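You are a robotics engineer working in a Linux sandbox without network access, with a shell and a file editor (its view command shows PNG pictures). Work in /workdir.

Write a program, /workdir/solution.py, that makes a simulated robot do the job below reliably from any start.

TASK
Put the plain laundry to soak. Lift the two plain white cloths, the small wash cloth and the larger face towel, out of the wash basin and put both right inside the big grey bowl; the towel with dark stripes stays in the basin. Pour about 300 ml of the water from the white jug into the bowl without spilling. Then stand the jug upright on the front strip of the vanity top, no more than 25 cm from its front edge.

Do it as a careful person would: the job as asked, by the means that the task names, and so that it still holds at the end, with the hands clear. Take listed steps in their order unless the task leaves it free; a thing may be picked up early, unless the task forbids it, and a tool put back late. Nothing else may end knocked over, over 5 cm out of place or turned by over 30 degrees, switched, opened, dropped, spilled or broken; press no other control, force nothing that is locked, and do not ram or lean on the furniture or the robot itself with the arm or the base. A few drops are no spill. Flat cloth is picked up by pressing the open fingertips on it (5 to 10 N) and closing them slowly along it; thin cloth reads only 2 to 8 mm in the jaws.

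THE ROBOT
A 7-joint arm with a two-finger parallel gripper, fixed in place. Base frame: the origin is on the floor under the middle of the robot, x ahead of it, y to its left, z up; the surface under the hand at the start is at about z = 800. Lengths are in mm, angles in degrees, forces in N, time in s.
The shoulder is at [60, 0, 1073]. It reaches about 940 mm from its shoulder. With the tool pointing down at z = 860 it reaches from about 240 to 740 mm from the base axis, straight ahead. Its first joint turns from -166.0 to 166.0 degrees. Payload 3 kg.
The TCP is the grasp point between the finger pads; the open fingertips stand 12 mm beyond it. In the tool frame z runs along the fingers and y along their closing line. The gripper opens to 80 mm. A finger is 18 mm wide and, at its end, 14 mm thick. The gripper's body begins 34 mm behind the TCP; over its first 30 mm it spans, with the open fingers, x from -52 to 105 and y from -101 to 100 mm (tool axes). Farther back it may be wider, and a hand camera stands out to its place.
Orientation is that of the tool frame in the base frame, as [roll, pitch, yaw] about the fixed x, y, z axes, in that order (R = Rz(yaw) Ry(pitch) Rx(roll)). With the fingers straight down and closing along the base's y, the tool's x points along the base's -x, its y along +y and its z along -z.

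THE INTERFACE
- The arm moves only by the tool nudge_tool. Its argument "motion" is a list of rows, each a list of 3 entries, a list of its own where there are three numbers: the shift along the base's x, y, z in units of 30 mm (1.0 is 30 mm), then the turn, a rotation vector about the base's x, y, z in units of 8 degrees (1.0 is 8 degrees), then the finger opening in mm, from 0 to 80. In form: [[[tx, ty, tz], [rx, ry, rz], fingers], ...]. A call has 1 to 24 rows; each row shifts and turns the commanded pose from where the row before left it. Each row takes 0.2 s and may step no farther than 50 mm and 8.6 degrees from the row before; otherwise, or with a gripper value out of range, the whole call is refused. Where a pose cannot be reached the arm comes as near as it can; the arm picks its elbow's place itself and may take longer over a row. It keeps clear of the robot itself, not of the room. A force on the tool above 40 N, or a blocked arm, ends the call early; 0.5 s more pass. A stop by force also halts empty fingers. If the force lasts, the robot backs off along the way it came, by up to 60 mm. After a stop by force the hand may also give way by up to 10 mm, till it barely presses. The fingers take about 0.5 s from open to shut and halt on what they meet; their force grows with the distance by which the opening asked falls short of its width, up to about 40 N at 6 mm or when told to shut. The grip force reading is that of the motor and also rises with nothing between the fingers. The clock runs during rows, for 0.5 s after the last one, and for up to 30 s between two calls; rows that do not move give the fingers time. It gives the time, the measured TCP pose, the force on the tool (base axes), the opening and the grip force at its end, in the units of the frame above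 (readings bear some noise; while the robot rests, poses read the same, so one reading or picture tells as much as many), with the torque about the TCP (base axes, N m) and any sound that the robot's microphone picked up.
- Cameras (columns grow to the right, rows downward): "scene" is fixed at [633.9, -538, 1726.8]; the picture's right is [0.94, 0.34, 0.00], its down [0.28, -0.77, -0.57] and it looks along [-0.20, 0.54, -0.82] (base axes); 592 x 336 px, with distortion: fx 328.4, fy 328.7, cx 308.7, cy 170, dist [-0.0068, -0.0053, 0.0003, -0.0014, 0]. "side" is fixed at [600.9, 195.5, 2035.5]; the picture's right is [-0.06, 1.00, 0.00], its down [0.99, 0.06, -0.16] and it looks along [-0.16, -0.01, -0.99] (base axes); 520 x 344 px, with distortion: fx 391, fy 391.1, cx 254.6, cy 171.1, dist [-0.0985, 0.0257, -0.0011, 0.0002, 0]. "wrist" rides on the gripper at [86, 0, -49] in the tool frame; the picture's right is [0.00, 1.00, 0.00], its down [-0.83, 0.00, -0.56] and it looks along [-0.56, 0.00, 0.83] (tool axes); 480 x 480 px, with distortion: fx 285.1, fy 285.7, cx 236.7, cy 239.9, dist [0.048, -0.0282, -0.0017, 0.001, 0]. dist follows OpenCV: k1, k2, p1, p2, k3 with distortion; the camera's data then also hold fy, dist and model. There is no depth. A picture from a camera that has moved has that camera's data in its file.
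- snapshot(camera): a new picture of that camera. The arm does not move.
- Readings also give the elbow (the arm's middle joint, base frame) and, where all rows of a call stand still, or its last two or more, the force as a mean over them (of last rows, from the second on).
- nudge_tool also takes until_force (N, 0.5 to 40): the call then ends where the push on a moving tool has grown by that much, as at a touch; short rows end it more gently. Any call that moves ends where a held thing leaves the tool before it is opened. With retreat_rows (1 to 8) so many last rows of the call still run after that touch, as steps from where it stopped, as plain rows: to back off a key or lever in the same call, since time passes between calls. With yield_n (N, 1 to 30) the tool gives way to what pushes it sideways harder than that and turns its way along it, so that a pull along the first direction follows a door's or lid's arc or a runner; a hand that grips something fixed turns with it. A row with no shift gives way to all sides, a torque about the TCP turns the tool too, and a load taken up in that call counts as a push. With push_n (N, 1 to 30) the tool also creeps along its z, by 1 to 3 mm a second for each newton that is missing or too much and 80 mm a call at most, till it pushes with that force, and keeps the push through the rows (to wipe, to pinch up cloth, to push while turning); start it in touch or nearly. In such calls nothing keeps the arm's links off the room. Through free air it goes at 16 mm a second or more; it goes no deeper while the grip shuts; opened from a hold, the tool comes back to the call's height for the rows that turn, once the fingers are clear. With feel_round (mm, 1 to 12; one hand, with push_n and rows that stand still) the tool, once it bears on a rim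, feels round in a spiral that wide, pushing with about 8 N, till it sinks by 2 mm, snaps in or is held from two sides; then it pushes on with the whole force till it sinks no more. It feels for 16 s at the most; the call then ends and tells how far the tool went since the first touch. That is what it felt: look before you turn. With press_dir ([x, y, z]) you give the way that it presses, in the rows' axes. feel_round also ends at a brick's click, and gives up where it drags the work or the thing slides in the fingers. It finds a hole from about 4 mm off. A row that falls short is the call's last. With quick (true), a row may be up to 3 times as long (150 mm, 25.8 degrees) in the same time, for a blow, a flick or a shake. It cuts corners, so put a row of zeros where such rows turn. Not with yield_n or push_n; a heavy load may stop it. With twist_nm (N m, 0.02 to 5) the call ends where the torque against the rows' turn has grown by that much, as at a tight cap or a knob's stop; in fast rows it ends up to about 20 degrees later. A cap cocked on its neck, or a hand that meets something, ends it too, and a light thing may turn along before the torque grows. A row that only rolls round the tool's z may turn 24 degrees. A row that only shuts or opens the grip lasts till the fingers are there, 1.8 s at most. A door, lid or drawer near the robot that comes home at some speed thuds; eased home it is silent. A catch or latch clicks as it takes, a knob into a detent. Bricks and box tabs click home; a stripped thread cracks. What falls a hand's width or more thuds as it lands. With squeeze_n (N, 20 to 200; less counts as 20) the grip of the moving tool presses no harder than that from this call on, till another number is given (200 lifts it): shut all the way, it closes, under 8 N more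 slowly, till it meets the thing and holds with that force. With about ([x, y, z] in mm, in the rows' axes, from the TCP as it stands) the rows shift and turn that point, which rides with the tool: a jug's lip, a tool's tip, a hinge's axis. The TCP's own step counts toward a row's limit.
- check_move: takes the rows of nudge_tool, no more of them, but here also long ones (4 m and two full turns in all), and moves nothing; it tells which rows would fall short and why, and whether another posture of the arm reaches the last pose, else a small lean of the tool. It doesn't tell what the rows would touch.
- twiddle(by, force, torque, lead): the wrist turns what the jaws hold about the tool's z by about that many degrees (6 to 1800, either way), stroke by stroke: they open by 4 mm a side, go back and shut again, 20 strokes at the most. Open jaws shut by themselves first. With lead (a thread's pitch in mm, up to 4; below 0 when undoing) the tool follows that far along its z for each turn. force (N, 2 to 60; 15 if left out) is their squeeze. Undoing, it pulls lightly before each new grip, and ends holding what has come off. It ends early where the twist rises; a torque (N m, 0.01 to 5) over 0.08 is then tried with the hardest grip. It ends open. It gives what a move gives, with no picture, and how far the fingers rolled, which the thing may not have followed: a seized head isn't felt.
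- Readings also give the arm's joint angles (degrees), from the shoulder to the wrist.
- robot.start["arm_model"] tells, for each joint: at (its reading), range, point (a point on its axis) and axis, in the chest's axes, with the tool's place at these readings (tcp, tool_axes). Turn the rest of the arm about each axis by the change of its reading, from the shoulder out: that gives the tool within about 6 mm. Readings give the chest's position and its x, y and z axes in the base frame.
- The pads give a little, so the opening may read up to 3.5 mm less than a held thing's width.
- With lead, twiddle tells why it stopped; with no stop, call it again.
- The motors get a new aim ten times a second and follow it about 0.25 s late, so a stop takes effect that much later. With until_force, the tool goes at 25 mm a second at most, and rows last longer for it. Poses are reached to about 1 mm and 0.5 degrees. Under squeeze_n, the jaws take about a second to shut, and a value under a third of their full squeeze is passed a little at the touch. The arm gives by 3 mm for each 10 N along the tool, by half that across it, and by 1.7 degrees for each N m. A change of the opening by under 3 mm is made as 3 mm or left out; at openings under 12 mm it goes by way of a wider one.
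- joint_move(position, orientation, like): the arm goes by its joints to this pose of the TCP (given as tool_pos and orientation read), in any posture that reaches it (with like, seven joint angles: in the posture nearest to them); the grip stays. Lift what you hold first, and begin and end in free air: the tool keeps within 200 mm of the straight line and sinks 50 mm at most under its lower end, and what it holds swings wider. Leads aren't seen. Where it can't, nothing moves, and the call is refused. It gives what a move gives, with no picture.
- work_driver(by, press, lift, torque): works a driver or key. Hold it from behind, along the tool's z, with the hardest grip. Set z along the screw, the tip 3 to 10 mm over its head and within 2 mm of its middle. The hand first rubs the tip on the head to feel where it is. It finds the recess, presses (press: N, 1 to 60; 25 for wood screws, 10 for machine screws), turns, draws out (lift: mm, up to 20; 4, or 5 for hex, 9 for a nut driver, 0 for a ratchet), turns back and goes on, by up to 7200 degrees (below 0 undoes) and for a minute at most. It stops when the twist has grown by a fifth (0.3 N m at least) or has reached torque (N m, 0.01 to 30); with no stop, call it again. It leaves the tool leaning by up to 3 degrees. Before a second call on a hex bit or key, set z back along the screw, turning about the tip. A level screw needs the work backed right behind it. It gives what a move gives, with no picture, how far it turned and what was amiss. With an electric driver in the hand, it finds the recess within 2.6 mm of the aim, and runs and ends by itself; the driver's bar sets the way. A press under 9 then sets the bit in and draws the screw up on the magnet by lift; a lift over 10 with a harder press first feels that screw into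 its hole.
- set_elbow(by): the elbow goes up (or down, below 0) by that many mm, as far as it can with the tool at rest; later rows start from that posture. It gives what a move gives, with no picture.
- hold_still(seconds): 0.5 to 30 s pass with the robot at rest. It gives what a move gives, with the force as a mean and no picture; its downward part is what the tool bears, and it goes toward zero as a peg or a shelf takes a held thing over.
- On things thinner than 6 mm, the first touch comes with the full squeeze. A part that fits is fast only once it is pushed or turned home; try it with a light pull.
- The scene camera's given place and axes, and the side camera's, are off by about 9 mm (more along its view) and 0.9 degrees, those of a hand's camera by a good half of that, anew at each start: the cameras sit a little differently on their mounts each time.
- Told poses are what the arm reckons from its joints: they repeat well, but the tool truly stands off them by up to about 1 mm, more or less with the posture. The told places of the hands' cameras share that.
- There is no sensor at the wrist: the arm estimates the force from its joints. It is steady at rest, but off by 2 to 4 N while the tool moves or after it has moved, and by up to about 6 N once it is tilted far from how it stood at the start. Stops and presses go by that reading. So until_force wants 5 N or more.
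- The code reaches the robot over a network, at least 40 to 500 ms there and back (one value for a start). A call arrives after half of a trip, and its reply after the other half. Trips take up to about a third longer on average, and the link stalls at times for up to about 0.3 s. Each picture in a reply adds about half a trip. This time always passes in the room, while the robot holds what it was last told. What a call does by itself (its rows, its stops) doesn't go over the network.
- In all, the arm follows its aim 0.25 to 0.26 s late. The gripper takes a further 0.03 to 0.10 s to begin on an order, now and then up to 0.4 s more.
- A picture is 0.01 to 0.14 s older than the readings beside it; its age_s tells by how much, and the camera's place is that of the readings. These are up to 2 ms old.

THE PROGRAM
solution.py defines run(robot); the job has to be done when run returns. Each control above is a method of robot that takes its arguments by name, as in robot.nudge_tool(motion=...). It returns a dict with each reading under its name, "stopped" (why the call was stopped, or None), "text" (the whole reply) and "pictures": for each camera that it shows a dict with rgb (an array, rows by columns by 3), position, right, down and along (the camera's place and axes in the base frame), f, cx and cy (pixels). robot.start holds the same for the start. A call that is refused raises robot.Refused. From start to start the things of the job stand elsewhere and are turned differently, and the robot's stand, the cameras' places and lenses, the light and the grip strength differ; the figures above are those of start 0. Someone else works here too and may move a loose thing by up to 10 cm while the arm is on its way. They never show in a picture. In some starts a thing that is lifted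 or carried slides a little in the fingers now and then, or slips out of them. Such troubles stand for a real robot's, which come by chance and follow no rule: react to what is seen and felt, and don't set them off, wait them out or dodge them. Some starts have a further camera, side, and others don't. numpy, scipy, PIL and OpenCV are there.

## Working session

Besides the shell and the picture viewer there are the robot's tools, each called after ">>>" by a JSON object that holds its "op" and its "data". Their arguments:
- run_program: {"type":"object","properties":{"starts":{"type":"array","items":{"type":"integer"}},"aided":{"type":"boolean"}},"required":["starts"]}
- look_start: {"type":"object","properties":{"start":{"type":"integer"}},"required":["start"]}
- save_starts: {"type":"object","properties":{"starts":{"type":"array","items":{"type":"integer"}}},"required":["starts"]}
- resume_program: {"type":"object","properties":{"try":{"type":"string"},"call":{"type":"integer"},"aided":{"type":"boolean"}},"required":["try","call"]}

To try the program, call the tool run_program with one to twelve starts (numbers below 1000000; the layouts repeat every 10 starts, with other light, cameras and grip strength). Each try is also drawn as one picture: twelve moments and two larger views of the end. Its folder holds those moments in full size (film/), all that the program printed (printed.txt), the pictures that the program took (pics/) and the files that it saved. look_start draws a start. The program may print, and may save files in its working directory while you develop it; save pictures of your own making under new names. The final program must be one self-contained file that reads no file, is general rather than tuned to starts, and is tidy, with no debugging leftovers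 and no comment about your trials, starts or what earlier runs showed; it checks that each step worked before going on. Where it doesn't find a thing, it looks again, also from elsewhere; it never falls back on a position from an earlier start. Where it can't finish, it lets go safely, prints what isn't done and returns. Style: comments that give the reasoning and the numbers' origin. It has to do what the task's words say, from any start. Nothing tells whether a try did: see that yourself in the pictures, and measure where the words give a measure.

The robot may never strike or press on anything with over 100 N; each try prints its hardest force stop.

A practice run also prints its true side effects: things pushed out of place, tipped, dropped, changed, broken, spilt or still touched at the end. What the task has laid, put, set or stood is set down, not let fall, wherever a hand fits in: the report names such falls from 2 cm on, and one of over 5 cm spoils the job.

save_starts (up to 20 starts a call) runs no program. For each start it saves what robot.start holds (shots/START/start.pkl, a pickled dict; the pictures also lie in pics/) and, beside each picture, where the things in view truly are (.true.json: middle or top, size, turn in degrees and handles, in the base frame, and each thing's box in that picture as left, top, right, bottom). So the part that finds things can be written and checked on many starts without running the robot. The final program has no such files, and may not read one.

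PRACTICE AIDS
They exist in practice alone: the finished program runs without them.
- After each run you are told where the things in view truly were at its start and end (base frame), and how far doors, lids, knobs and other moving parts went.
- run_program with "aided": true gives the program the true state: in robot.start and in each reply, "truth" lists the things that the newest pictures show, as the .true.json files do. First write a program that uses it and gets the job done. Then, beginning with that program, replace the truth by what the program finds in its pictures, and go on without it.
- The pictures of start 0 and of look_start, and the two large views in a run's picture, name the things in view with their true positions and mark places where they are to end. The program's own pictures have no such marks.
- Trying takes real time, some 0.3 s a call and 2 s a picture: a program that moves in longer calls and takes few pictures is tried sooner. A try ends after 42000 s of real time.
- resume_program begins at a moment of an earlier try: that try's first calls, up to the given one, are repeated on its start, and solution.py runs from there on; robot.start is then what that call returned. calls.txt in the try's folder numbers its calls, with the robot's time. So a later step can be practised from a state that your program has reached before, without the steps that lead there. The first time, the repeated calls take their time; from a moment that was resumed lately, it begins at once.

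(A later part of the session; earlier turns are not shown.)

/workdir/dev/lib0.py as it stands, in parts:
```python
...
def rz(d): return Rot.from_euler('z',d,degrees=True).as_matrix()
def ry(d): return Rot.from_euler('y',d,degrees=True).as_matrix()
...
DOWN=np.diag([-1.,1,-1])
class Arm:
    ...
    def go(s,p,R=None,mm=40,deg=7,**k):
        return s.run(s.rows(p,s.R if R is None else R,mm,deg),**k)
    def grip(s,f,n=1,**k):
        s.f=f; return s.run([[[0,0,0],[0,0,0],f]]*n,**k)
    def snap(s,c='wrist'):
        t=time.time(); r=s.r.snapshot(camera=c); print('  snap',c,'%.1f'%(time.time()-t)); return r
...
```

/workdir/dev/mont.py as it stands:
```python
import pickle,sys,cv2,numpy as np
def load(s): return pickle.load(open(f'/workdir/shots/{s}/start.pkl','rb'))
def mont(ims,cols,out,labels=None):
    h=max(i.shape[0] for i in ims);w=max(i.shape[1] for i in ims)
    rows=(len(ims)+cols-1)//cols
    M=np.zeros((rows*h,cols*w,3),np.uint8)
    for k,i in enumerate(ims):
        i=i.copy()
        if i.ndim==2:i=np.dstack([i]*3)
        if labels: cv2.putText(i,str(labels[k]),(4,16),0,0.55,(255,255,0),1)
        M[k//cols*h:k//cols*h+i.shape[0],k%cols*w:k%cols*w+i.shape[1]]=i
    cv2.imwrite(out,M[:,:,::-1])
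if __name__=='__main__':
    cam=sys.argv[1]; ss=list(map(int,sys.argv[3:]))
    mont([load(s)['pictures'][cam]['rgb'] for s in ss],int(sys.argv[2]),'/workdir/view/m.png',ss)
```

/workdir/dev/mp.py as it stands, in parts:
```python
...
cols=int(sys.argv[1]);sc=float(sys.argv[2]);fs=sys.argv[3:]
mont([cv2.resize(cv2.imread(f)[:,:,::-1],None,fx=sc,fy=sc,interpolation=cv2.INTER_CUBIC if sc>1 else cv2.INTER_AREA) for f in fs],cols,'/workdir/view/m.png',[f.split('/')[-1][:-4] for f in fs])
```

>>> {"op": "run_program", "data": {"starts": [0], "aided": true}}

```text
start 0: the program ran to its end; ended at 56 s after 29 calls; force stops 0; side effects: none; picture: runs/003_start0/film.png
truly, at the start (base frame, mm): small wash cloth middle [757.0, 257.0, 716.0], its own corners [[728.0, 151.0, 759.0], [799.0, 206.0, 723.0], [744.0, 366.0, 695.0], [779.0, 371.0, 694.0]], 26% lying open; soaking bowl middle [438.0, -58.0, 875.0], turned -89.0 degrees; white face towel middle [745.0, 305.0, 723.0], its own corners [[851.0, 358.0, 757.0], [753.0, 374.0, 707.0], [608.0, 283.0, 720.0], [623.0, 344.0, 712.0]], 21% lying open; white jug middle [416.0, 364.0, 873.0], turned -131.0 degrees; front strip of the vanity top top [383.0, 191.0, 800.0], turned -89.0 degrees
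truly, at the end (base frame, mm): small wash cloth middle [752.0, 258.0, 715.0], its own corners [[727.0, 153.0, 757.0], [797.0, 206.0, 722.0], [743.0, 367.0, 695.0], [785.0, 369.0, 696.0]], 26% lying open; soaking bowl middle [438.0, -58.0, 875.0], turned -89.0 degrees; white face towel middle [469.0, -56.0, 833.0], its own corners [[449.0, -95.0, 807.0], [444.0, -12.0, 809.0], [380.0, -35.0, 807.0], [413.0, -84.0, 810.0]], 15% lying open; white jug middle [416.0, 364.0, 873.0], turned -131.0 degrees; front strip of the vanity top top [383.0, 191.0, 800.0], turned -89.0 degrees; tap lever middle [905.0, 407.0, 958.0], turned to -0.0 degrees (shut 0.0, open 25.0); tap swivel middle [935.0, 389.0, 932.0], turned to 31.0 degrees (shut -45.0, open 45.0); striped hand towel middle [702.0, 430.0, 707.0], its own corners [[822.0, 433.0, 717.0], [806.0, 387.0, 706.0], [790.0, 502.0, 712.0], [706.0, 486.0, 722.0]], 18% lying open
truly, parts that move: tap lever turns from 0 (shut) to 25 (open) degrees: -0 at the start, -0 to -0 on the way, -0 at the end; tap swivel turns from -45 (shut) to 45 (open) degrees: 31 at the start, 31 to 31 on the way, 31 at the end; dryer switch slides from 0 (shut) to 12 (open) mm: -0 at the start, -0 to -0 on the way, -0 at the end
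6] w 14.3 36.7 None []
  snap wrist 4.0
  snap scene 6.7
     small wash cloth [497.1  60.3 -85. ] [[470.0, -44.0, -43.0], [541.0, 8.0, -78.0], [490.0, 169.0, -105.0], [532.0, 171.0, -104.0]] -21.0
     white face towel [ 191.7 -249.4   90. ] [[188.0, -287.0, 7.0], [174.0, -213.0, 25.0], [111.0, -229.0, 64.0], [139.0, -267.0, 18.0]] 178.0
  nudge 5 t 44.0 real 27.7 [455.5, -57.7, 870.1] [-179.8, 0.0, -179.1] F [-0.7, -0.4, 1.0] [-0.03, -0.07, 0.11] w 14.3 36.3 None []
  snap wrist 4.8
  snap scene 7.1
     small wash cloth [497.1  60.3 -85. ] [[470.0, -44.0, -43.0], [541.0, 8.0, -78.0], [490.0, 169.0, -105.0], [532.0, 171.0, -104.0]] -21.0
     white face towel [ 207.7 -248.7   36. ] [[188.0, -287.0, 7.0], [184.0, -204.0, 8.0], [120.0, -226.0, 7.0], [152.0, -276.0, 10.0]] 98.0
  nudge 3 t 46.6 real 22.3 [455.5, -57.7, 870.0] [-179.7, -0.1, -179.0] F [-0.7, -0.5, 1.0] [0.05, -0.09, 0.05] w 80.1 0.0 None []
time: 46.6
tool_pos: [455.5, -57.7, 870.0]
orientation: [-179.7, -0.1, -179.0]
wrist_force: [-0.7, -0.5, 1.0]
mean force: [-0.68, -0.52, 1.03]
ft_torque: [0.05, -0.09, 0.05]
width: 80.1
grasp_force: 0.0
joint angles: [16.6, -1.4, -25.1, 156.4, -2.0, 24.9, -7.7]
elbow: [134.0, -14.0, 1391.0]
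joints allow a turn about the tool's z of: [120.0, -200.0]
chest position: [0.0, 0.1, 1073.0]
chest axes: [[1.0, 0.0, 0.0], [0.0, 1.0, 0.0], [0.0, 0.0, 1.0]]
  nudge 8 t 48.9 real 20.4 [455.7, -57.3, 1150.4] [179.8, 0.1, -179.1] F [-0.2, -1.6, 0.4] [0.09, -0.25, -0.06] w 80.1 0.1 None []
  snap wrist 1.0
     small wash cloth [497.1  60.3 -85. ] [[470.0, -44.0, -43.0], [541.0, 8.0, -78.0], [490.0, 169.0, -105.0], [532.0, 171.0, -104.0]] -21.0
     white face towel [ 208.7 -248.7   33. ] [[188.0, -287.0, 7.0], [184.0, -204.0, 9.0], [120.0, -226.0, 7.0], [152.0, -276.0, 10.0]] 84.0
  nudge 10 t 52.8 real 4.0 [674.4, 266.7, 1149.7] [-180.0, -0.1, -178.7] F [-0.5, -0.9, 0.0] [0.04, -0.11, -0.07] w 80.1 0.0 None []
  nudge 4 t 55.1 real 3.0 [674.5, 266.6, 998.9] [179.9, 0.1, -179.2] F [0.2, -2.7, 0.4] [-0.05, -0.06, 0.02] w 80.1 0.0 None []
  snap wrist 0.9
     small wash cloth [497.1  60.3 -85. ] [[470.0, -44.0, -43.0], [541.0, 8.0, -78.0], [490.0, 169.0, -105.0], [532.0, 171.0, -104.0]] -21.0
     white face towel [ 208.7 -248.7   33. ] [[188.0, -287.0, 7.0], [184.0, -204.0, 9.0], [120.0, -226.0, 7.0], [152.0, -276.0, 10.0]] 84.0
     striped hand towel [450.1 233.2 -93. ] [[570.0, 234.0, -83.0], [553.0, 188.0, -94.0], [539.0, 304.0, -88.0], [455.0, 289.0, -78.0]] -51.0
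```

```bash
cd /workdir; grep -v "small wash" runs/003_start0/printed.txt | head -24 | cut -c1-190; cat > dev/mp2.py <<'E'
import sys,glob,cv2,numpy as np
# montage of pictures resized to a common height
h=int(sys.argv[1]);W=int(sys.argv[2]);fs=sys.argv[3:]
ims=[]
for f in fs:
    i=cv2.imread(f);s=h/i.shape[0];i=cv2.resize(i,None,fx=s,fy=s,interpolation=cv2.INTER_CUBIC if s>1 else cv2.INTER_AREA)
    i=(255*(i/255.)**0.75).astype(np.uint8)
    cv2.putText(i,f.split('/')[-1][:-4],(4,16),0,0.55,(0,255,255),1);ims.append(i)
rows=[[]]
for i in ims:
    if sum(j.shape[1] for j in rows[-1])+i.shape[1]>W: rows.append([])
    rows[-1].append(i)
rows=[np.hstack(r) for r in rows];w=max(r.shape[1] for r in rows)
cv2.imwrite('/workdir/view/m.png',np.vstack([np.pad(r,((0,0),(0,w-r.shape[1]),(0,0))) for r in rows]))
E
python3 dev/mp2.py 330 1830 $(ls runs/003_start0/pics/*.png | tail -n +4)
```

```text
  nudge 9 t 3.2 real 3.0 [694.3, 282.2, 1051.5] [180.0, 0.1, -178.9] F [-1.4, -0.6, 0.8] [-0.17, -0.12, -0.07] w 80.1 0.0 None []
  nudge 7 t 6.1 real 2.9 [715.7, 281.7, 799.6] [180.0, 0.1, -178.9] F [-0.9, -0.6, -0.3] [0.02, -0.26, 0.06] w 70.0 0.0 None []
  snap wrist 1.0
  nudge 2 t 10.4 real 37.4 [714.2, 281.5, 724.6] [180.0, 0.1, -178.9] F [-0.6, -1.0, 0.5] [0.05, -0.29, 0.01] w 70.0 0.0 None []
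  snap wrist 6.4
  snap scene 9.5
  nudge 8 t 24.1 real 304.8 [714.0, 282.0, 724.9] [-179.9, -0.1, -179.1] F [-0.7, -1.3, 0.0] [0.12, -0.14, 0.06] w 14.5 37.0 None []
  snap wrist 13.8
  nudge 9 t 27.1 real 102.8 [704.4, 281.6, 899.6] [-179.8, -0.2, -179.1] F [-0.3, -1.4, -1.5] [-0.06, -0.07, 0.13] w 14.5 36.7 None []
  snap wrist 7.3
  snap scene 7.6
     white face towel [467.6  88.9  39. ] [[516.0, 72.0, -76.0], [449.0, 124.0, -25.0], [383.0, 104.0, 15.0], [413.0, 68.0, -32.0]] 127.0
     striped hand towel [450.1 233.2 -93. ] [[570.0, 234.0, -83.0], [553.0, 188.0, -94.0], [539.0, 304.0, -88.0], [455.0, 289.0, -78.0]] -51.0
  nudge 15 t 31.8 real 62.9 [674.1, 256.7, 1250.7] [179.8, -0.2, -179.0] F [-0.9, -1.1, -1.2] [-0.16, -0.32, 0.05] w 14.5 36.3 None []
  snap wrist 4.6
  snap scene 6.5
     white face towel [433.2  62.4 388. ] [[436.0, 29.0, 263.0], [417.0, 98.0, 326.0], [352.0, 80.0, 366.0], [384.0, 41.0, 319.0]] 478.0
  nudge 16 t 36.6 real 56.9 [439.4, -58.7, 1250.8] [179.7, 0.3, -178.9] F [-0.8, -0.5, -1.8] [-0.14, -0.1, 0.17] w 14.3 36.5 None []
  snap wrist 4.8
  snap scene 6.3
     white face towel [ 194.7 -247.4  388. ] [[201.0, -277.0, 262.0], [177.0, -217.0, 326.0], [115.0, -231.0, 364.0], [147.0, -273.0, 319.0]] 479.0
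  nudge 16 t 41.4 real 54.9 [437.4, -57.6, 950.6] [-179.9, 0.0, -179.2] F [-2.1, -1.2, -1.3] [-0.02, -0.39, 0.16] w 14.3 36.7 None []
  snap wrist 4.0
  snap scene 6.7
```

View /workdir/view/m.png

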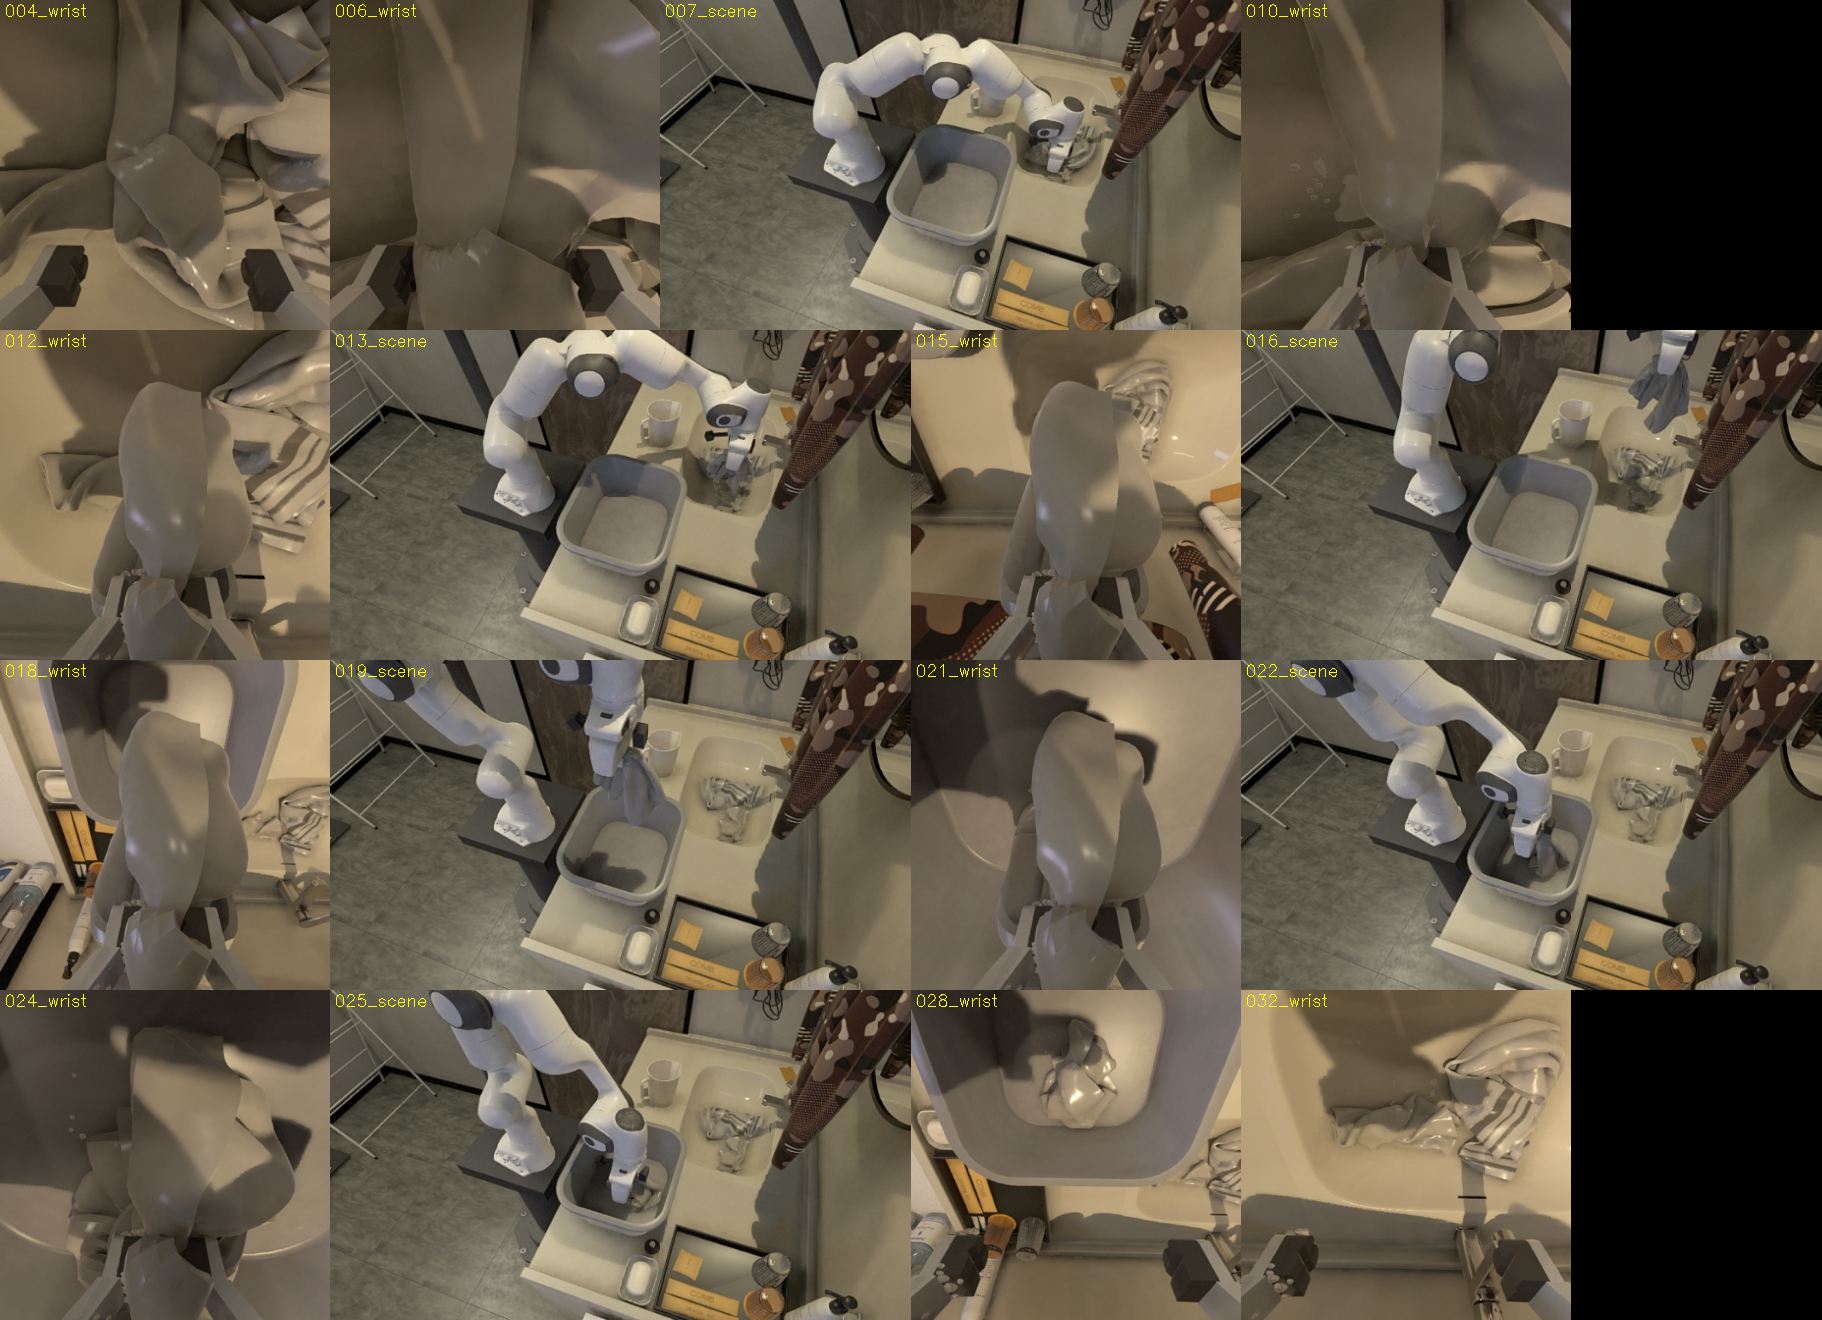

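```bash
cd /workdir; cat >> dev/lib0.py <<'E'
def look_pose(target,dist,yaw,off_vertical):
    "camera at dist from target, heading yaw, its axis off_vertical degrees from straight down"
    R=rz(yaw)@ry(34.2-off_vertical)@DOWN
    along=R@np.array([-0.562,0,0.827])
    return np.array(target)-dist*along-R@np.array([86,0,-49.]),R
def things(r):
    t=r['truth']; t=t['things'] if isinstance(t,dict) else t
    return {x['name']:x for x in t}
E
cat dev/lib0.py > solution.py; cat >> solution.py <<'E'
def run(robot):
    a=Arm(robot)
    J=np.array([422.6,371.5,890])
    for d,yaw,off in [(330,0,0),(260,0,20),(260,-60,20),(260,-100,20),(260,60,20),(260,120,20),(260,160,20),(260,100,40),(270,49,50),(270,0,50),(270,-41,55),(250,-41,70),(300,-41,30)]:
        p,R=look_pose(J,d,yaw,off)
        a.go(p,R); a.snap()
    print('GRASP')
    az=-131+22
    R=rz(az+90)@DOWN
    g=J+58*np.array([np.cos(np.radians(az)),np.sin(np.radians(az)),0]); g[2]=946-18
    a.f=36
    a.go(g+[0,0,70],R); a.go(g+[0,0,40],R);a.snap()
    a.go(g,R,until_force=8); a.snap()
    a.grip(0); print(things(a.snap())['white jug'])
    a.go(g+[0,0,30],R,mm=8); print(things(a.snap())['white jug']); a.snap('scene')
    for i in range(3):
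        a.go(g+[0,0,50],R,mm=10); print(robot.hold_still(seconds=1)['text'].split('\n')[3:6])
        a.go(g+[0,0,30],R,mm=10); print(robot.hold_still(seconds=1)['text'].split('\n')[3:6])
    print(things(a.snap())['white jug'])
    a.go(g,R,mm=8)
    a.grip(36)
    a.go(g+[0,0,50],R,mm=10);print(things(a.snap())['white jug'])
    a.go(g+[0,0,30],R,mm=10)
    for i in range(3):
        a.go(g+[0,0,50],R,mm=10); print(robot.hold_still(seconds=1)['text'].split('\n')[3:6])
        a.go(g+[0,0,30],R,mm=10); print(robot.hold_still(seconds=1)['text'].split('\n')[3:6])
E
```

```text
(no output)
```

>>> {"op": "run_program", "data": {"starts": [0], "aided": true}}

```text
start 0: the program ran to its end; ended at 90 s after 66 calls; force stops 0; side effects: none; picture: runs/004_start0/film.png
truly, at the start (base frame, mm): small wash cloth middle [757.0, 257.0, 716.0], its own corners [[728.0, 151.0, 759.0], [799.0, 206.0, 723.0], [744.0, 366.0, 695.0], [779.0, 371.0, 694.0]], 26% lying open; soaking bowl middle [438.0, -58.0, 875.0], turned -89.0 degrees; white face towel middle [745.0, 305.0, 723.0], its own corners [[851.0, 358.0, 757.0], [753.0, 374.0, 707.0], [608.0, 283.0, 720.0], [623.0, 344.0, 712.0]], 21% lying open; white jug middle [416.0, 364.0, 873.0], turned -131.0 degrees; front strip of the vanity top top [383.0, 191.0, 800.0], turned -89.0 degrees
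truly, at the end (base frame, mm): small wash cloth middle [757.0, 257.0, 716.0], its own corners [[728.0, 151.0, 759.0], [799.0, 206.0, 723.0], [744.0, 366.0, 695.0], [779.0, 371.0, 694.0]], 26% lying open; soaking bowl middle [438.0, -58.0, 875.0], turned -89.0 degrees; white face towel middle [745.0, 305.0, 723.0], its own corners [[851.0, 358.0, 757.0], [753.0, 374.0, 707.0], [608.0, 283.0, 720.0], [623.0, 344.0, 712.0]], 21% lying open; white jug middle [408.0, 351.0, 873.0], turned -126.0 degrees; front strip of the vanity top top [383.0, 191.0, 800.0], turned -89.0 degrees; striped hand towel middle [702.0, 430.0, 707.0], its own corners [[822.0, 433.0, 717.0], [806.0, 387.0, 706.0], [790.0, 502.0, 712.0], [706.0, 486.0, 722.0]], 18% lying open
truly, parts that move: dryer switch slides from 0 (shut) to 12 (open) mm: -0 at the start, -0 to -0 on the way, -0 at the end
-0.27, -0.12, -0.01]']
  nudge 2 t 62.8 real 2.0 [403.3, 316.4, 958.2] [179.8, 0.1, 160.8] F [-0.1, -0.6, -4.3] [-0.26, -0.05, 0.06] w 4.2 40.0 None []
['wrist_force: [-0.4, -0.7, -4.1]', 'mean force: [-0.41, -0.72, -4.15]', 'ft_torque: [-0.22, -0.05, 0.06]']
  snap wrist 1.2
{'name': 'white jug', 'centre': [407.0, 350.0, 900.0], 'size': [161.0, 120.0, 145.0], 'yaw': -126.0, 'tilt': 4, 'foot_top_z': [821.0, 979.0]}
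  nudge 4 t 66.5 real 3.0 [405.2, 317.5, 932.1] [178.7, 0.1, 161.1] F [-3.0, -5.9, 9.2] [0.59, -0.5, 0.07] w 4.2 39.5 None []
  nudge 1 t 68.7 real 3.3 [405.1, 317.3, 932.6] [178.6, -0.2, 161.1] F [-0.6, -1.3, 0.8] [0.11, -0.28, 0.08] w 36.2 0.0 None []
  nudge 5 t 70.5 real 1.6 [402.7, 316.3, 973.7] [-178.3, 0.1, 161.0] F [-1.3, -0.9, -0.2] [-0.02, -0.32, 0.15] w 36.2 0.1 None []
  snap wrist 0.9
{'name': 'white jug', 'centre': [408.0, 351.0, 873.0], 'size': [161.0, 120.0, 145.0], 'yaw': -126.0, 'tilt': 0, 'foot_top_z': [800.0, 946.0]}
  nudge 2 t 72.0 real 1.1 [403.6, 317.0, 956.9] [-179.8, -0.1, 161.1] F [-1.4, -1.3, -0.2] [-0.1, -0.24, 0.23] w 36.2 0.0 None []
  nudge 3 t 73.4 real 1.1 [403.6, 316.7, 978.7] [179.8, 0.4, 161.1] F [-1.4, -1.1, -1.8] [0.12, -0.37, -0.14] w 36.2 0.1 None []
['wrist_force: [-1.5, -1.0, -1.5]', 'mean force: [-1.56, -1.04, -1.53]', 'ft_torque: [0.13, -0.38, -0.13]']
  nudge 3 t 76.5 real 1.1 [403.2, 317.2, 958.0] [-179.8, 0.0, 161.1] F [-1.1, -1.7, 0.1] [0.15, -0.14, 0.19] w 36.2 0.2 None []
['wrist_force: [-1.0, -1.8, 0.1]', 'mean force: [-1.07, -1.77, 0.05]', 'ft_torque: [0.16, -0.14, 0.19]']
  nudge 3 t 79.7 real 1.2 [404.1, 316.6, 977.9] [179.8, -0.4, 161.1] F [-0.4, -1.4, -0.1] [-0.02, -0.2, -0.22] w 36.2 0.0 None []
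['wrist_force: [-0.2, -1.3, 0.1]', 'mean force: [-0.22, -1.27, 0.12]', 'ft_torque: [-0.03, -0.18, -0.23]']
  nudge 2 t 82.6 real 1.1 [404.0, 316.3, 958.5] [180.0, 0.3, 161.0] F [0.2, -1.3, 1.0] [0.01, 0.01, 0.08] w 36.2 0.1 None []
['wrist_force: [0.4, -1.6, 0.9]', 'mean force: [0.41, -1.56, 0.85]', 'ft_torque: [-0.02, -0.02, 0.0]']
  nudge 2 t 85.5 real 1.1 [403.4, 316.5, 977.3] [-179.8, -0.1, 161.0] F [-1.2, -1.5, -0.9] [0.08, -0.16, -0.06] w 36.2 0.2 None []
['wrist_force: [-1.4, -1.2, -0.6]', 'mean force: [-1.41, -1.22, -0.65]', 'ft_torque: [0.04, -0.18, -0.05]']
  nudge 2 t 88.5 real 1.1 [403.7, 316.7, 958.3] [179.9, -0.1, 160.9] F [-0.4, -1.3, 0.9] [-0.02, -0.22, 0.11] w 36.2 0.0 None []
['wrist_force: [-0.5, -1.1, 1.0]', 'mean force: [-0.46, -1.08, 1.0]', 'ft_torque: [-0.06, -0.22, 0.06]']
```

```bash
cd /workdir; sed -n '/GRASP/,$p' runs/004_start0/printed.txt | grep -v snap | head -19 | cut -c1-170; python3 dev/mp2.py 380 1900 $(ls runs/004_start0/pics/*.png | tail -n +4 | head -18)
```

```text
GRASP
  nudge 4 t 37.8 real 1.5 [404.2, 315.0, 997.6] [179.8, -0.1, 160.8] F [-1.1, -1.6, -0.7] [0.11, -0.14, -0.02] w 36.0 0.1 None []
  nudge 1 t 38.8 real 1.2 [403.3, 317.7, 968.5] [-179.7, 0.4, 161.1] F [-0.2, -1.5, 0.0] [0.0, -0.27, 0.12] w 36.0 0.0 None []
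  nudge 2 t 41.5 real 2.3 [404.0, 316.1, 928.0] [180.0, 0.0, 161.1] F [-2.0, -1.3, 0.3] [0.07, -0.36, 0.19] w 36.0 0.0 None []
  nudge 1 t 43.3 real 1.9 [405.2, 316.6, 929.2] [178.9, 0.2, 161.0] F [-2.5, -1.7, 4.3] [0.5, -0.58, 0.22] w 4.8 39.8 None []
{'name': 'white jug', 'centre': [410.0, 354.0, 874.0], 'size': [161.0, 120.0, 145.0], 'yaw': -126.0, 'tilt': 0, 'foot_top_z': [800.0, 947.0]}
  nudge 4 t 45.3 real 2.9 [402.6, 316.4, 956.4] [-178.7, -0.2, 161.1] F [0.0, -1.8, -4.7] [-0.04, -0.12, -0.24] w 4.2 40.3 None []
{'name': 'white jug', 'centre': [406.0, 349.0, 898.0], 'size': [161.0, 120.0, 145.0], 'yaw': -126.0, 'tilt': 5, 'foot_top_z': [817.0, 979.0]}
  nudge 3 t 47.5 real 2.3 [404.4, 316.5, 978.5] [179.6, -0.3, 160.8] F [-1.0, -2.7, -5.4] [-0.08, -0.13, -0.27] w 4.2 39.7 None []
['wrist_force: [-1.0, -2.7, -5.3]', 'mean force: [-0.95, -2.74, -5.33]', 'ft_torque: [-0.07, -0.13, -0.28]']
  nudge 3 t 50.6 real 2.5 [403.1, 317.1, 958.1] [-179.8, 0.2, 161.2] F [-1.1, -2.1, -5.9] [-0.12, -0.29, 0.08] w 4.2 40.2 None []
['wrist_force: [-1.0, -2.4, -6.0]', 'mean force: [-0.95, -2.41, -5.96]', 'ft_torque: [-0.08, -0.26, 0.13]']
  nudge 2 t 53.6 real 2.1 [403.8, 316.5, 978.2] [179.9, 0.2, 160.8] F [0.0, -1.4, -5.3] [-0.24, -0.17, -0.15] w 4.2 40.3 None []
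['wrist_force: [-0.2, -1.5, -5.2]', 'mean force: [-0.17, -1.51, -5.21]', 'ft_torque: [-0.24, -0.17, -0.14]']
  nudge 3 t 56.7 real 2.4 [402.9, 316.8, 957.3] [-180.0, -0.4, 161.2] F [-1.3, -1.3, -4.7] [-0.2, -0.34, 0.25] w 4.2 40.1 None []
['wrist_force: [-1.3, -1.2, -4.8]', 'mean force: [-1.37, -1.23, -4.8]', 'ft_torque: [-0.19, -0.33, 0.25]']
  nudge 3 t 59.8 real 2.6 [404.8, 316.7, 977.8] [179.8, 0.1, 160.8] F [-0.6, -0.6, -5.5] [-0.27, -0.18, 0.0] w 4.2 39.9 None []
['wrist_force: [-0.4, -0.4, -5.3]', 'mean force: [-0.43, -0.45, -5.31]', 'ft_torque: [-0.27, -0.12, -0.01]']
  nudge 2 t 62.8 real 2.0 [403.3, 316.4, 958.2] [179.8, 0.1, 160.8] F [-0.1, -0.6, -4.3] [-0.26, -0.05, 0.06] w 4.2 40.0 None []
```

View /workdir/view/m.png

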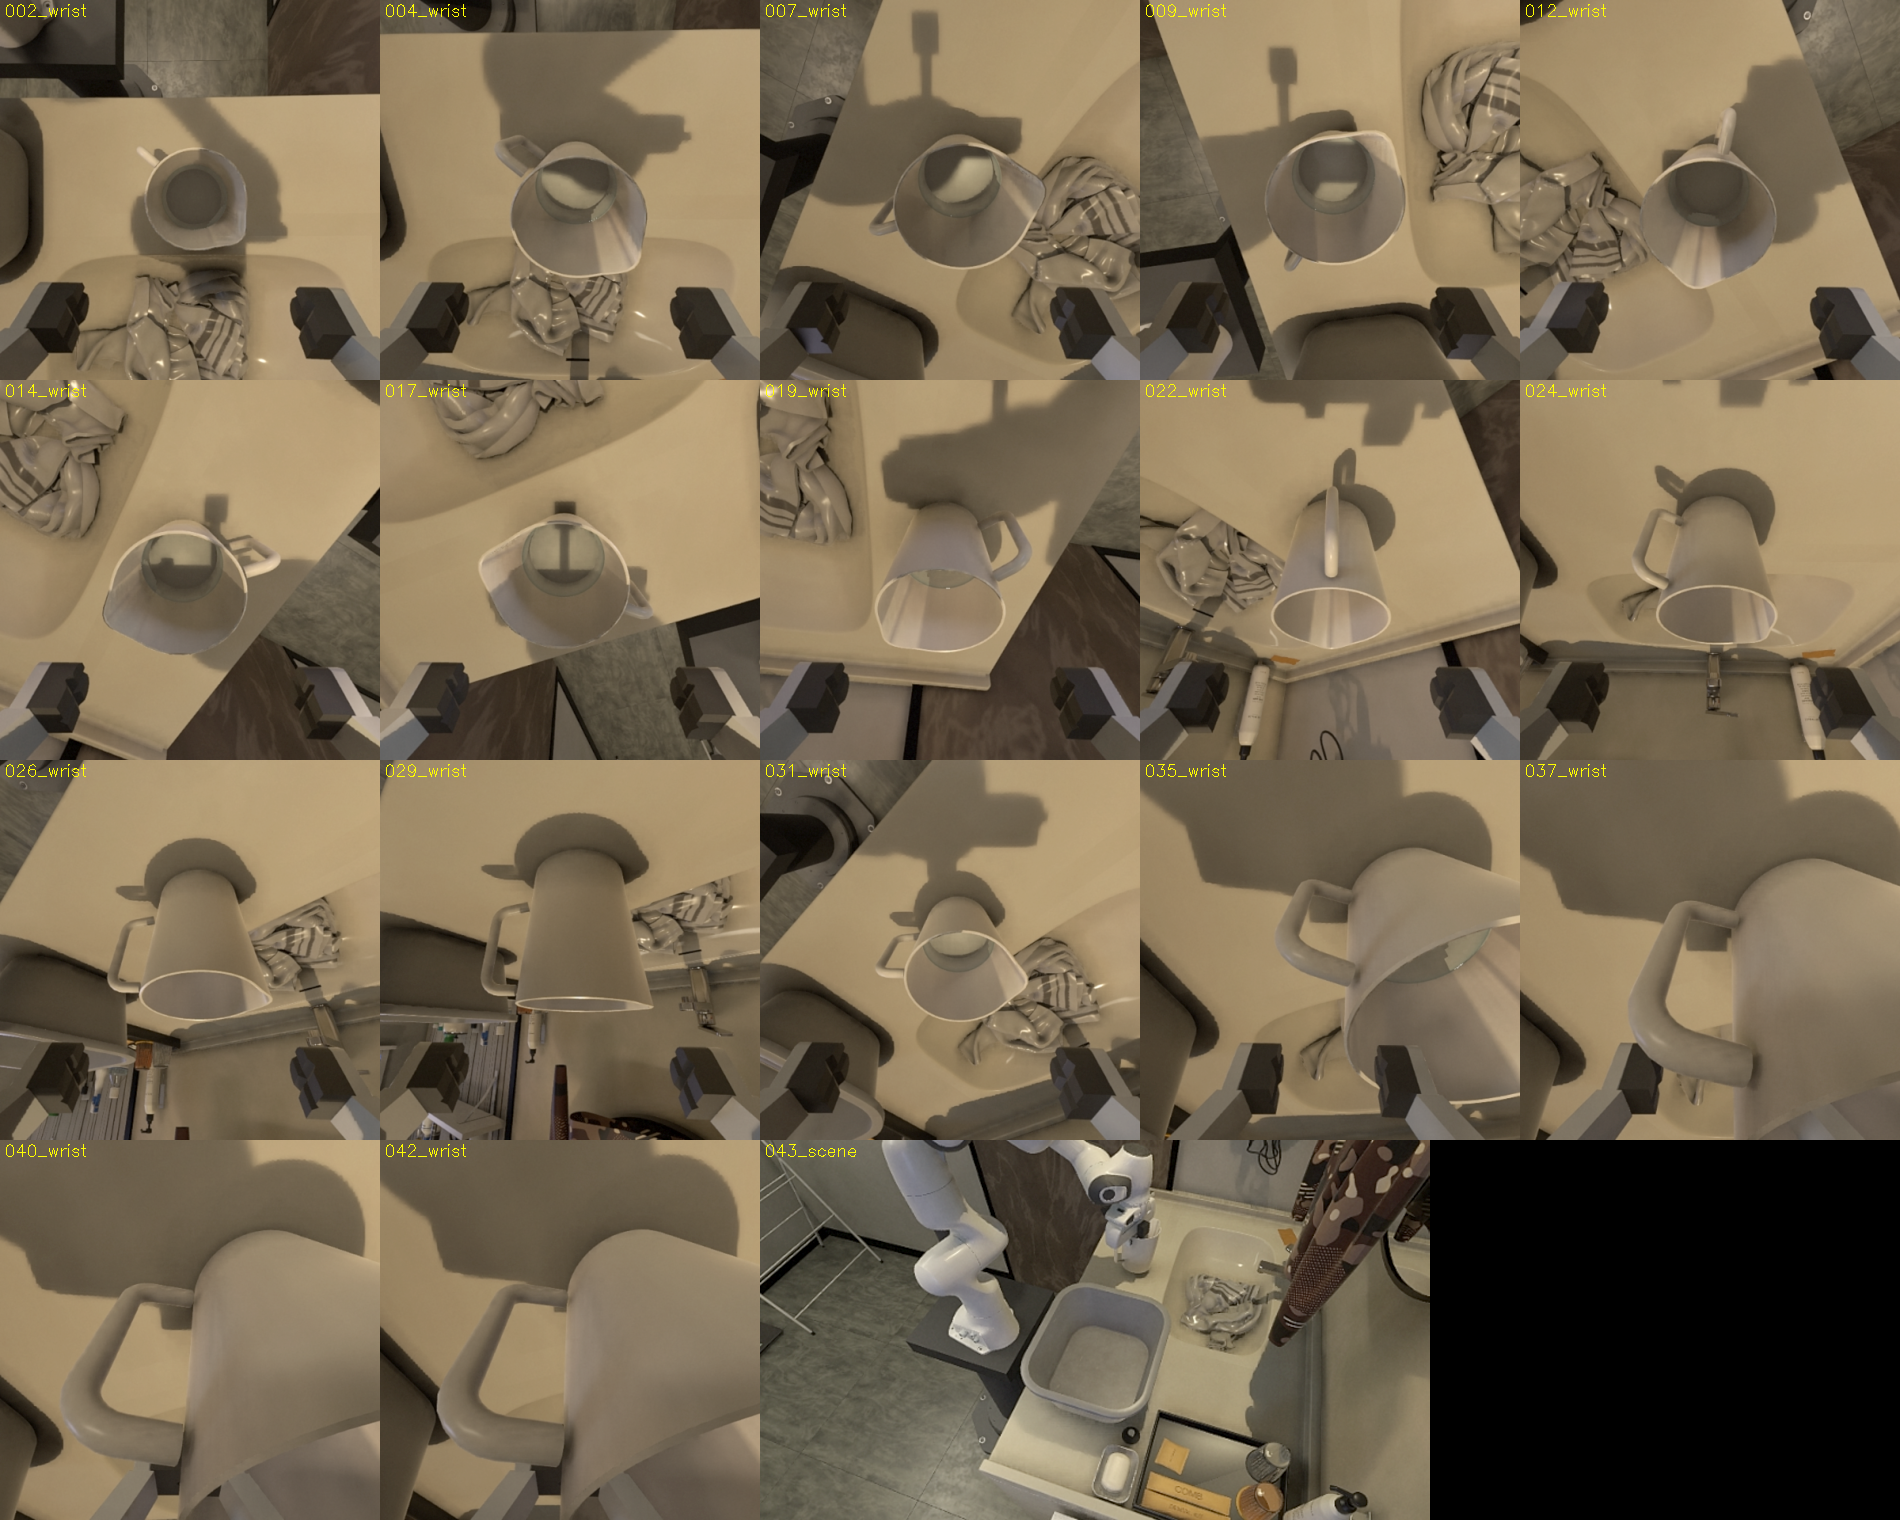

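```bash
cd /workdir; cat > dev/vis0.py <<'E'
import json,glob,cv2,numpy as np
from scipy.spatial.transform import Rotation as Rot
from scipy.optimize import least_squares
from scipy.ndimage import map_coordinates
np.set_printoptions(precision=2,suppress=True,linewidth=200)
def loadpic(f):
    p=json.load(open(f[:-4]+'.json')); p['rgb']=cv2.imread(f)[:,:,::-1].copy(); return p
class Cam:
    def __init__(s,p,m=np.zeros(6)):
        A=np.array([p['right'],p['down'],p['along']],float).T
        u,_,vt=np.linalg.svd(A);A=u@vt
        s.c=np.array(p['position'])+A@m[:3]; s.A=A@Rot.from_rotvec(m[3:],degrees=True).as_matrix()
        s.K=np.array([[p['f'],0,p['cx']],[0,p.get('fy',p['f']),p['cy']],[0,0,1]]); s.d=np.array(p['dist'],float); s.rgb=p['rgb']
    def proj(s,P):
        q=(np.asarray(P)-s.c)@s.A; x=q[...,0]/q[...,2];y=q[...,1]/q[...,2];r=x*x+y*y;k1,k2,p1,p2,k3=s.d
        g=1+r*(k1+r*(k2+r*k3))
        return np.stack([(x*g+2*p1*x*y+p2*(r+2*x*x))*s.K[0,0]+s.K[0,2],(y*g+p1*(r+2*y*y)+2*p2*x*y)*s.K[1,1]+s.K[1,2]],-1)
    def rays(s,uv):
        n=cv2.undistortPoints(np.asarray(uv,float).reshape(-1,1,2),s.K,s.d).reshape(-1,2)
        return np.c_[n,np.ones(len(n))]@s.A.T
    def onz(s,uv,z):
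        r=s.rays(uv); return s.c+r*((z-s.c[2])/r[:,2])[:,None]
    def sample(s,P):
        uv=s.proj(P).astype(np.float32); return cv2.remap(s.rgb,uv[...,0],uv[...,1],cv2.INTER_CUBIC)
def calib(pics,verbose=True):
    sift=cv2.SIFT_create(contrastThreshold=0.01)
    mask=np.full((480,480),255,np.uint8);mask[330:,:150]=0;mask[330:,330:]=0
    F=[sift.detectAndCompute(cv2.createCLAHE(3).apply(cv2.cvtColor(p['rgb'],cv2.COLOR_RGB2GRAY)),mask) for p in pics]
    cams=[Cam(p) for p in pics];M=[]
    def epi(a,b,ua,ub):
        ra=a.rays(ua);rb=b.rays(ub);ra/=np.linalg.norm(ra,axis=1)[:,None];rb/=np.linalg.norm(rb,axis=1)[:,None]
        t=b.c-a.c;t/=np.linalg.norm(t);na=np.cross(t,ra);nb=np.cross(t,rb)
        return 285*(na*rb).sum(1)/np.sqrt((na**2).sum(1)+(nb**2).sum(1))
    for i in range(len(pics)):
        for j in range(i):
            if F[i][1] is None or F[j][1] is None or np.linalg.norm(cams[i].c-cams[j].c)<20: continue
            m=[a for a,b in cv2.BFMatcher().knnMatch(F[i][1],F[j][1],k=2) if a.distance<0.7*b.distance]
            if len(m)<4: continue
            ua=np.array([F[i][0][x.queryIdx].pt for x in m])-0.25;ub=np.array([F[j][0][x.trainIdx].pt for x in m])-0.25
            k=np.abs(epi(cams[i],cams[j],ua,ub))<10
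            if k.sum()>3: M.append((i,j,ua[k],ub[k]))
    def res(m):
        c=[Cam(p,m) for p in pics]; return np.concatenate([epi(c[i],c[j],a,b) for i,j,a,b in M])
    r=least_squares(res,np.zeros(6),loss='soft_l1');r=least_squares(res,r.x,loss='cauchy',f_scale=0.5)
    if verbose: print('mount',r.x,'n',len(r.fun),'med',np.median(np.abs(r.fun)),'before',np.median(np.abs(res(np.zeros(6)))))
    return r.x
E
cat > dev/j1.py <<'E'
from vis0 import *
from mont import mont
fs=sorted(glob.glob('/workdir/runs/004_start0/pics/*wrist.png'))[1:14]
pics=[loadpic(f) for f in fs]
p2=[loadpic(f) for f in sorted(glob.glob('/workdir/runs/002_start0/pics/*wrist.png'))]
calib(pics);m=calib(pics+p2);np.save('/workdir/dev/m0.npy',m)
J=np.array([424,373,945.3]);ims=[]
g=np.arange(-110,110,0.4);U,W=np.meshgrid(g,g)
h=np.array([np.cos(np.radians(-131)),np.sin(np.radians(-131)),0]);t=np.cross([0,0,1],h)
for k in (1,2,4,6):
    ims.append(Cam(pics[k],m).sample(J+U[...,None]*h+W[...,None]*t))
ims.append(Cam(p2[8],m).sample(J+U[...,None]*h+W[...,None]*t))
ims.append(Cam(pics[11],m).sample(J-[0,0,70]+U[...,None]*h-W[...,None]*np.array([0,0,1])))
for i in ims:
    i[:]=(255*(i/255.)**0.7).astype(np.uint8)
    i[::25,::25]=(255,0,0);i[275,::5]=(0,255,0);i[::5,275]=(0,255,0)
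mont(ims,3,'/workdir/view/m.png')
E
cd dev; python3 j1.py
```

```text
mount [-0.12 -1.3   6.14  0.22 -0.51 -0.95] n 1059 med 0.2143708824925335 before 1.6511458905266017
mount [ 0.09 -2.86 10.93  0.11 -0.55 -0.82] n 3274 med 0.2305191687023258 before 1.3498230517808079
```

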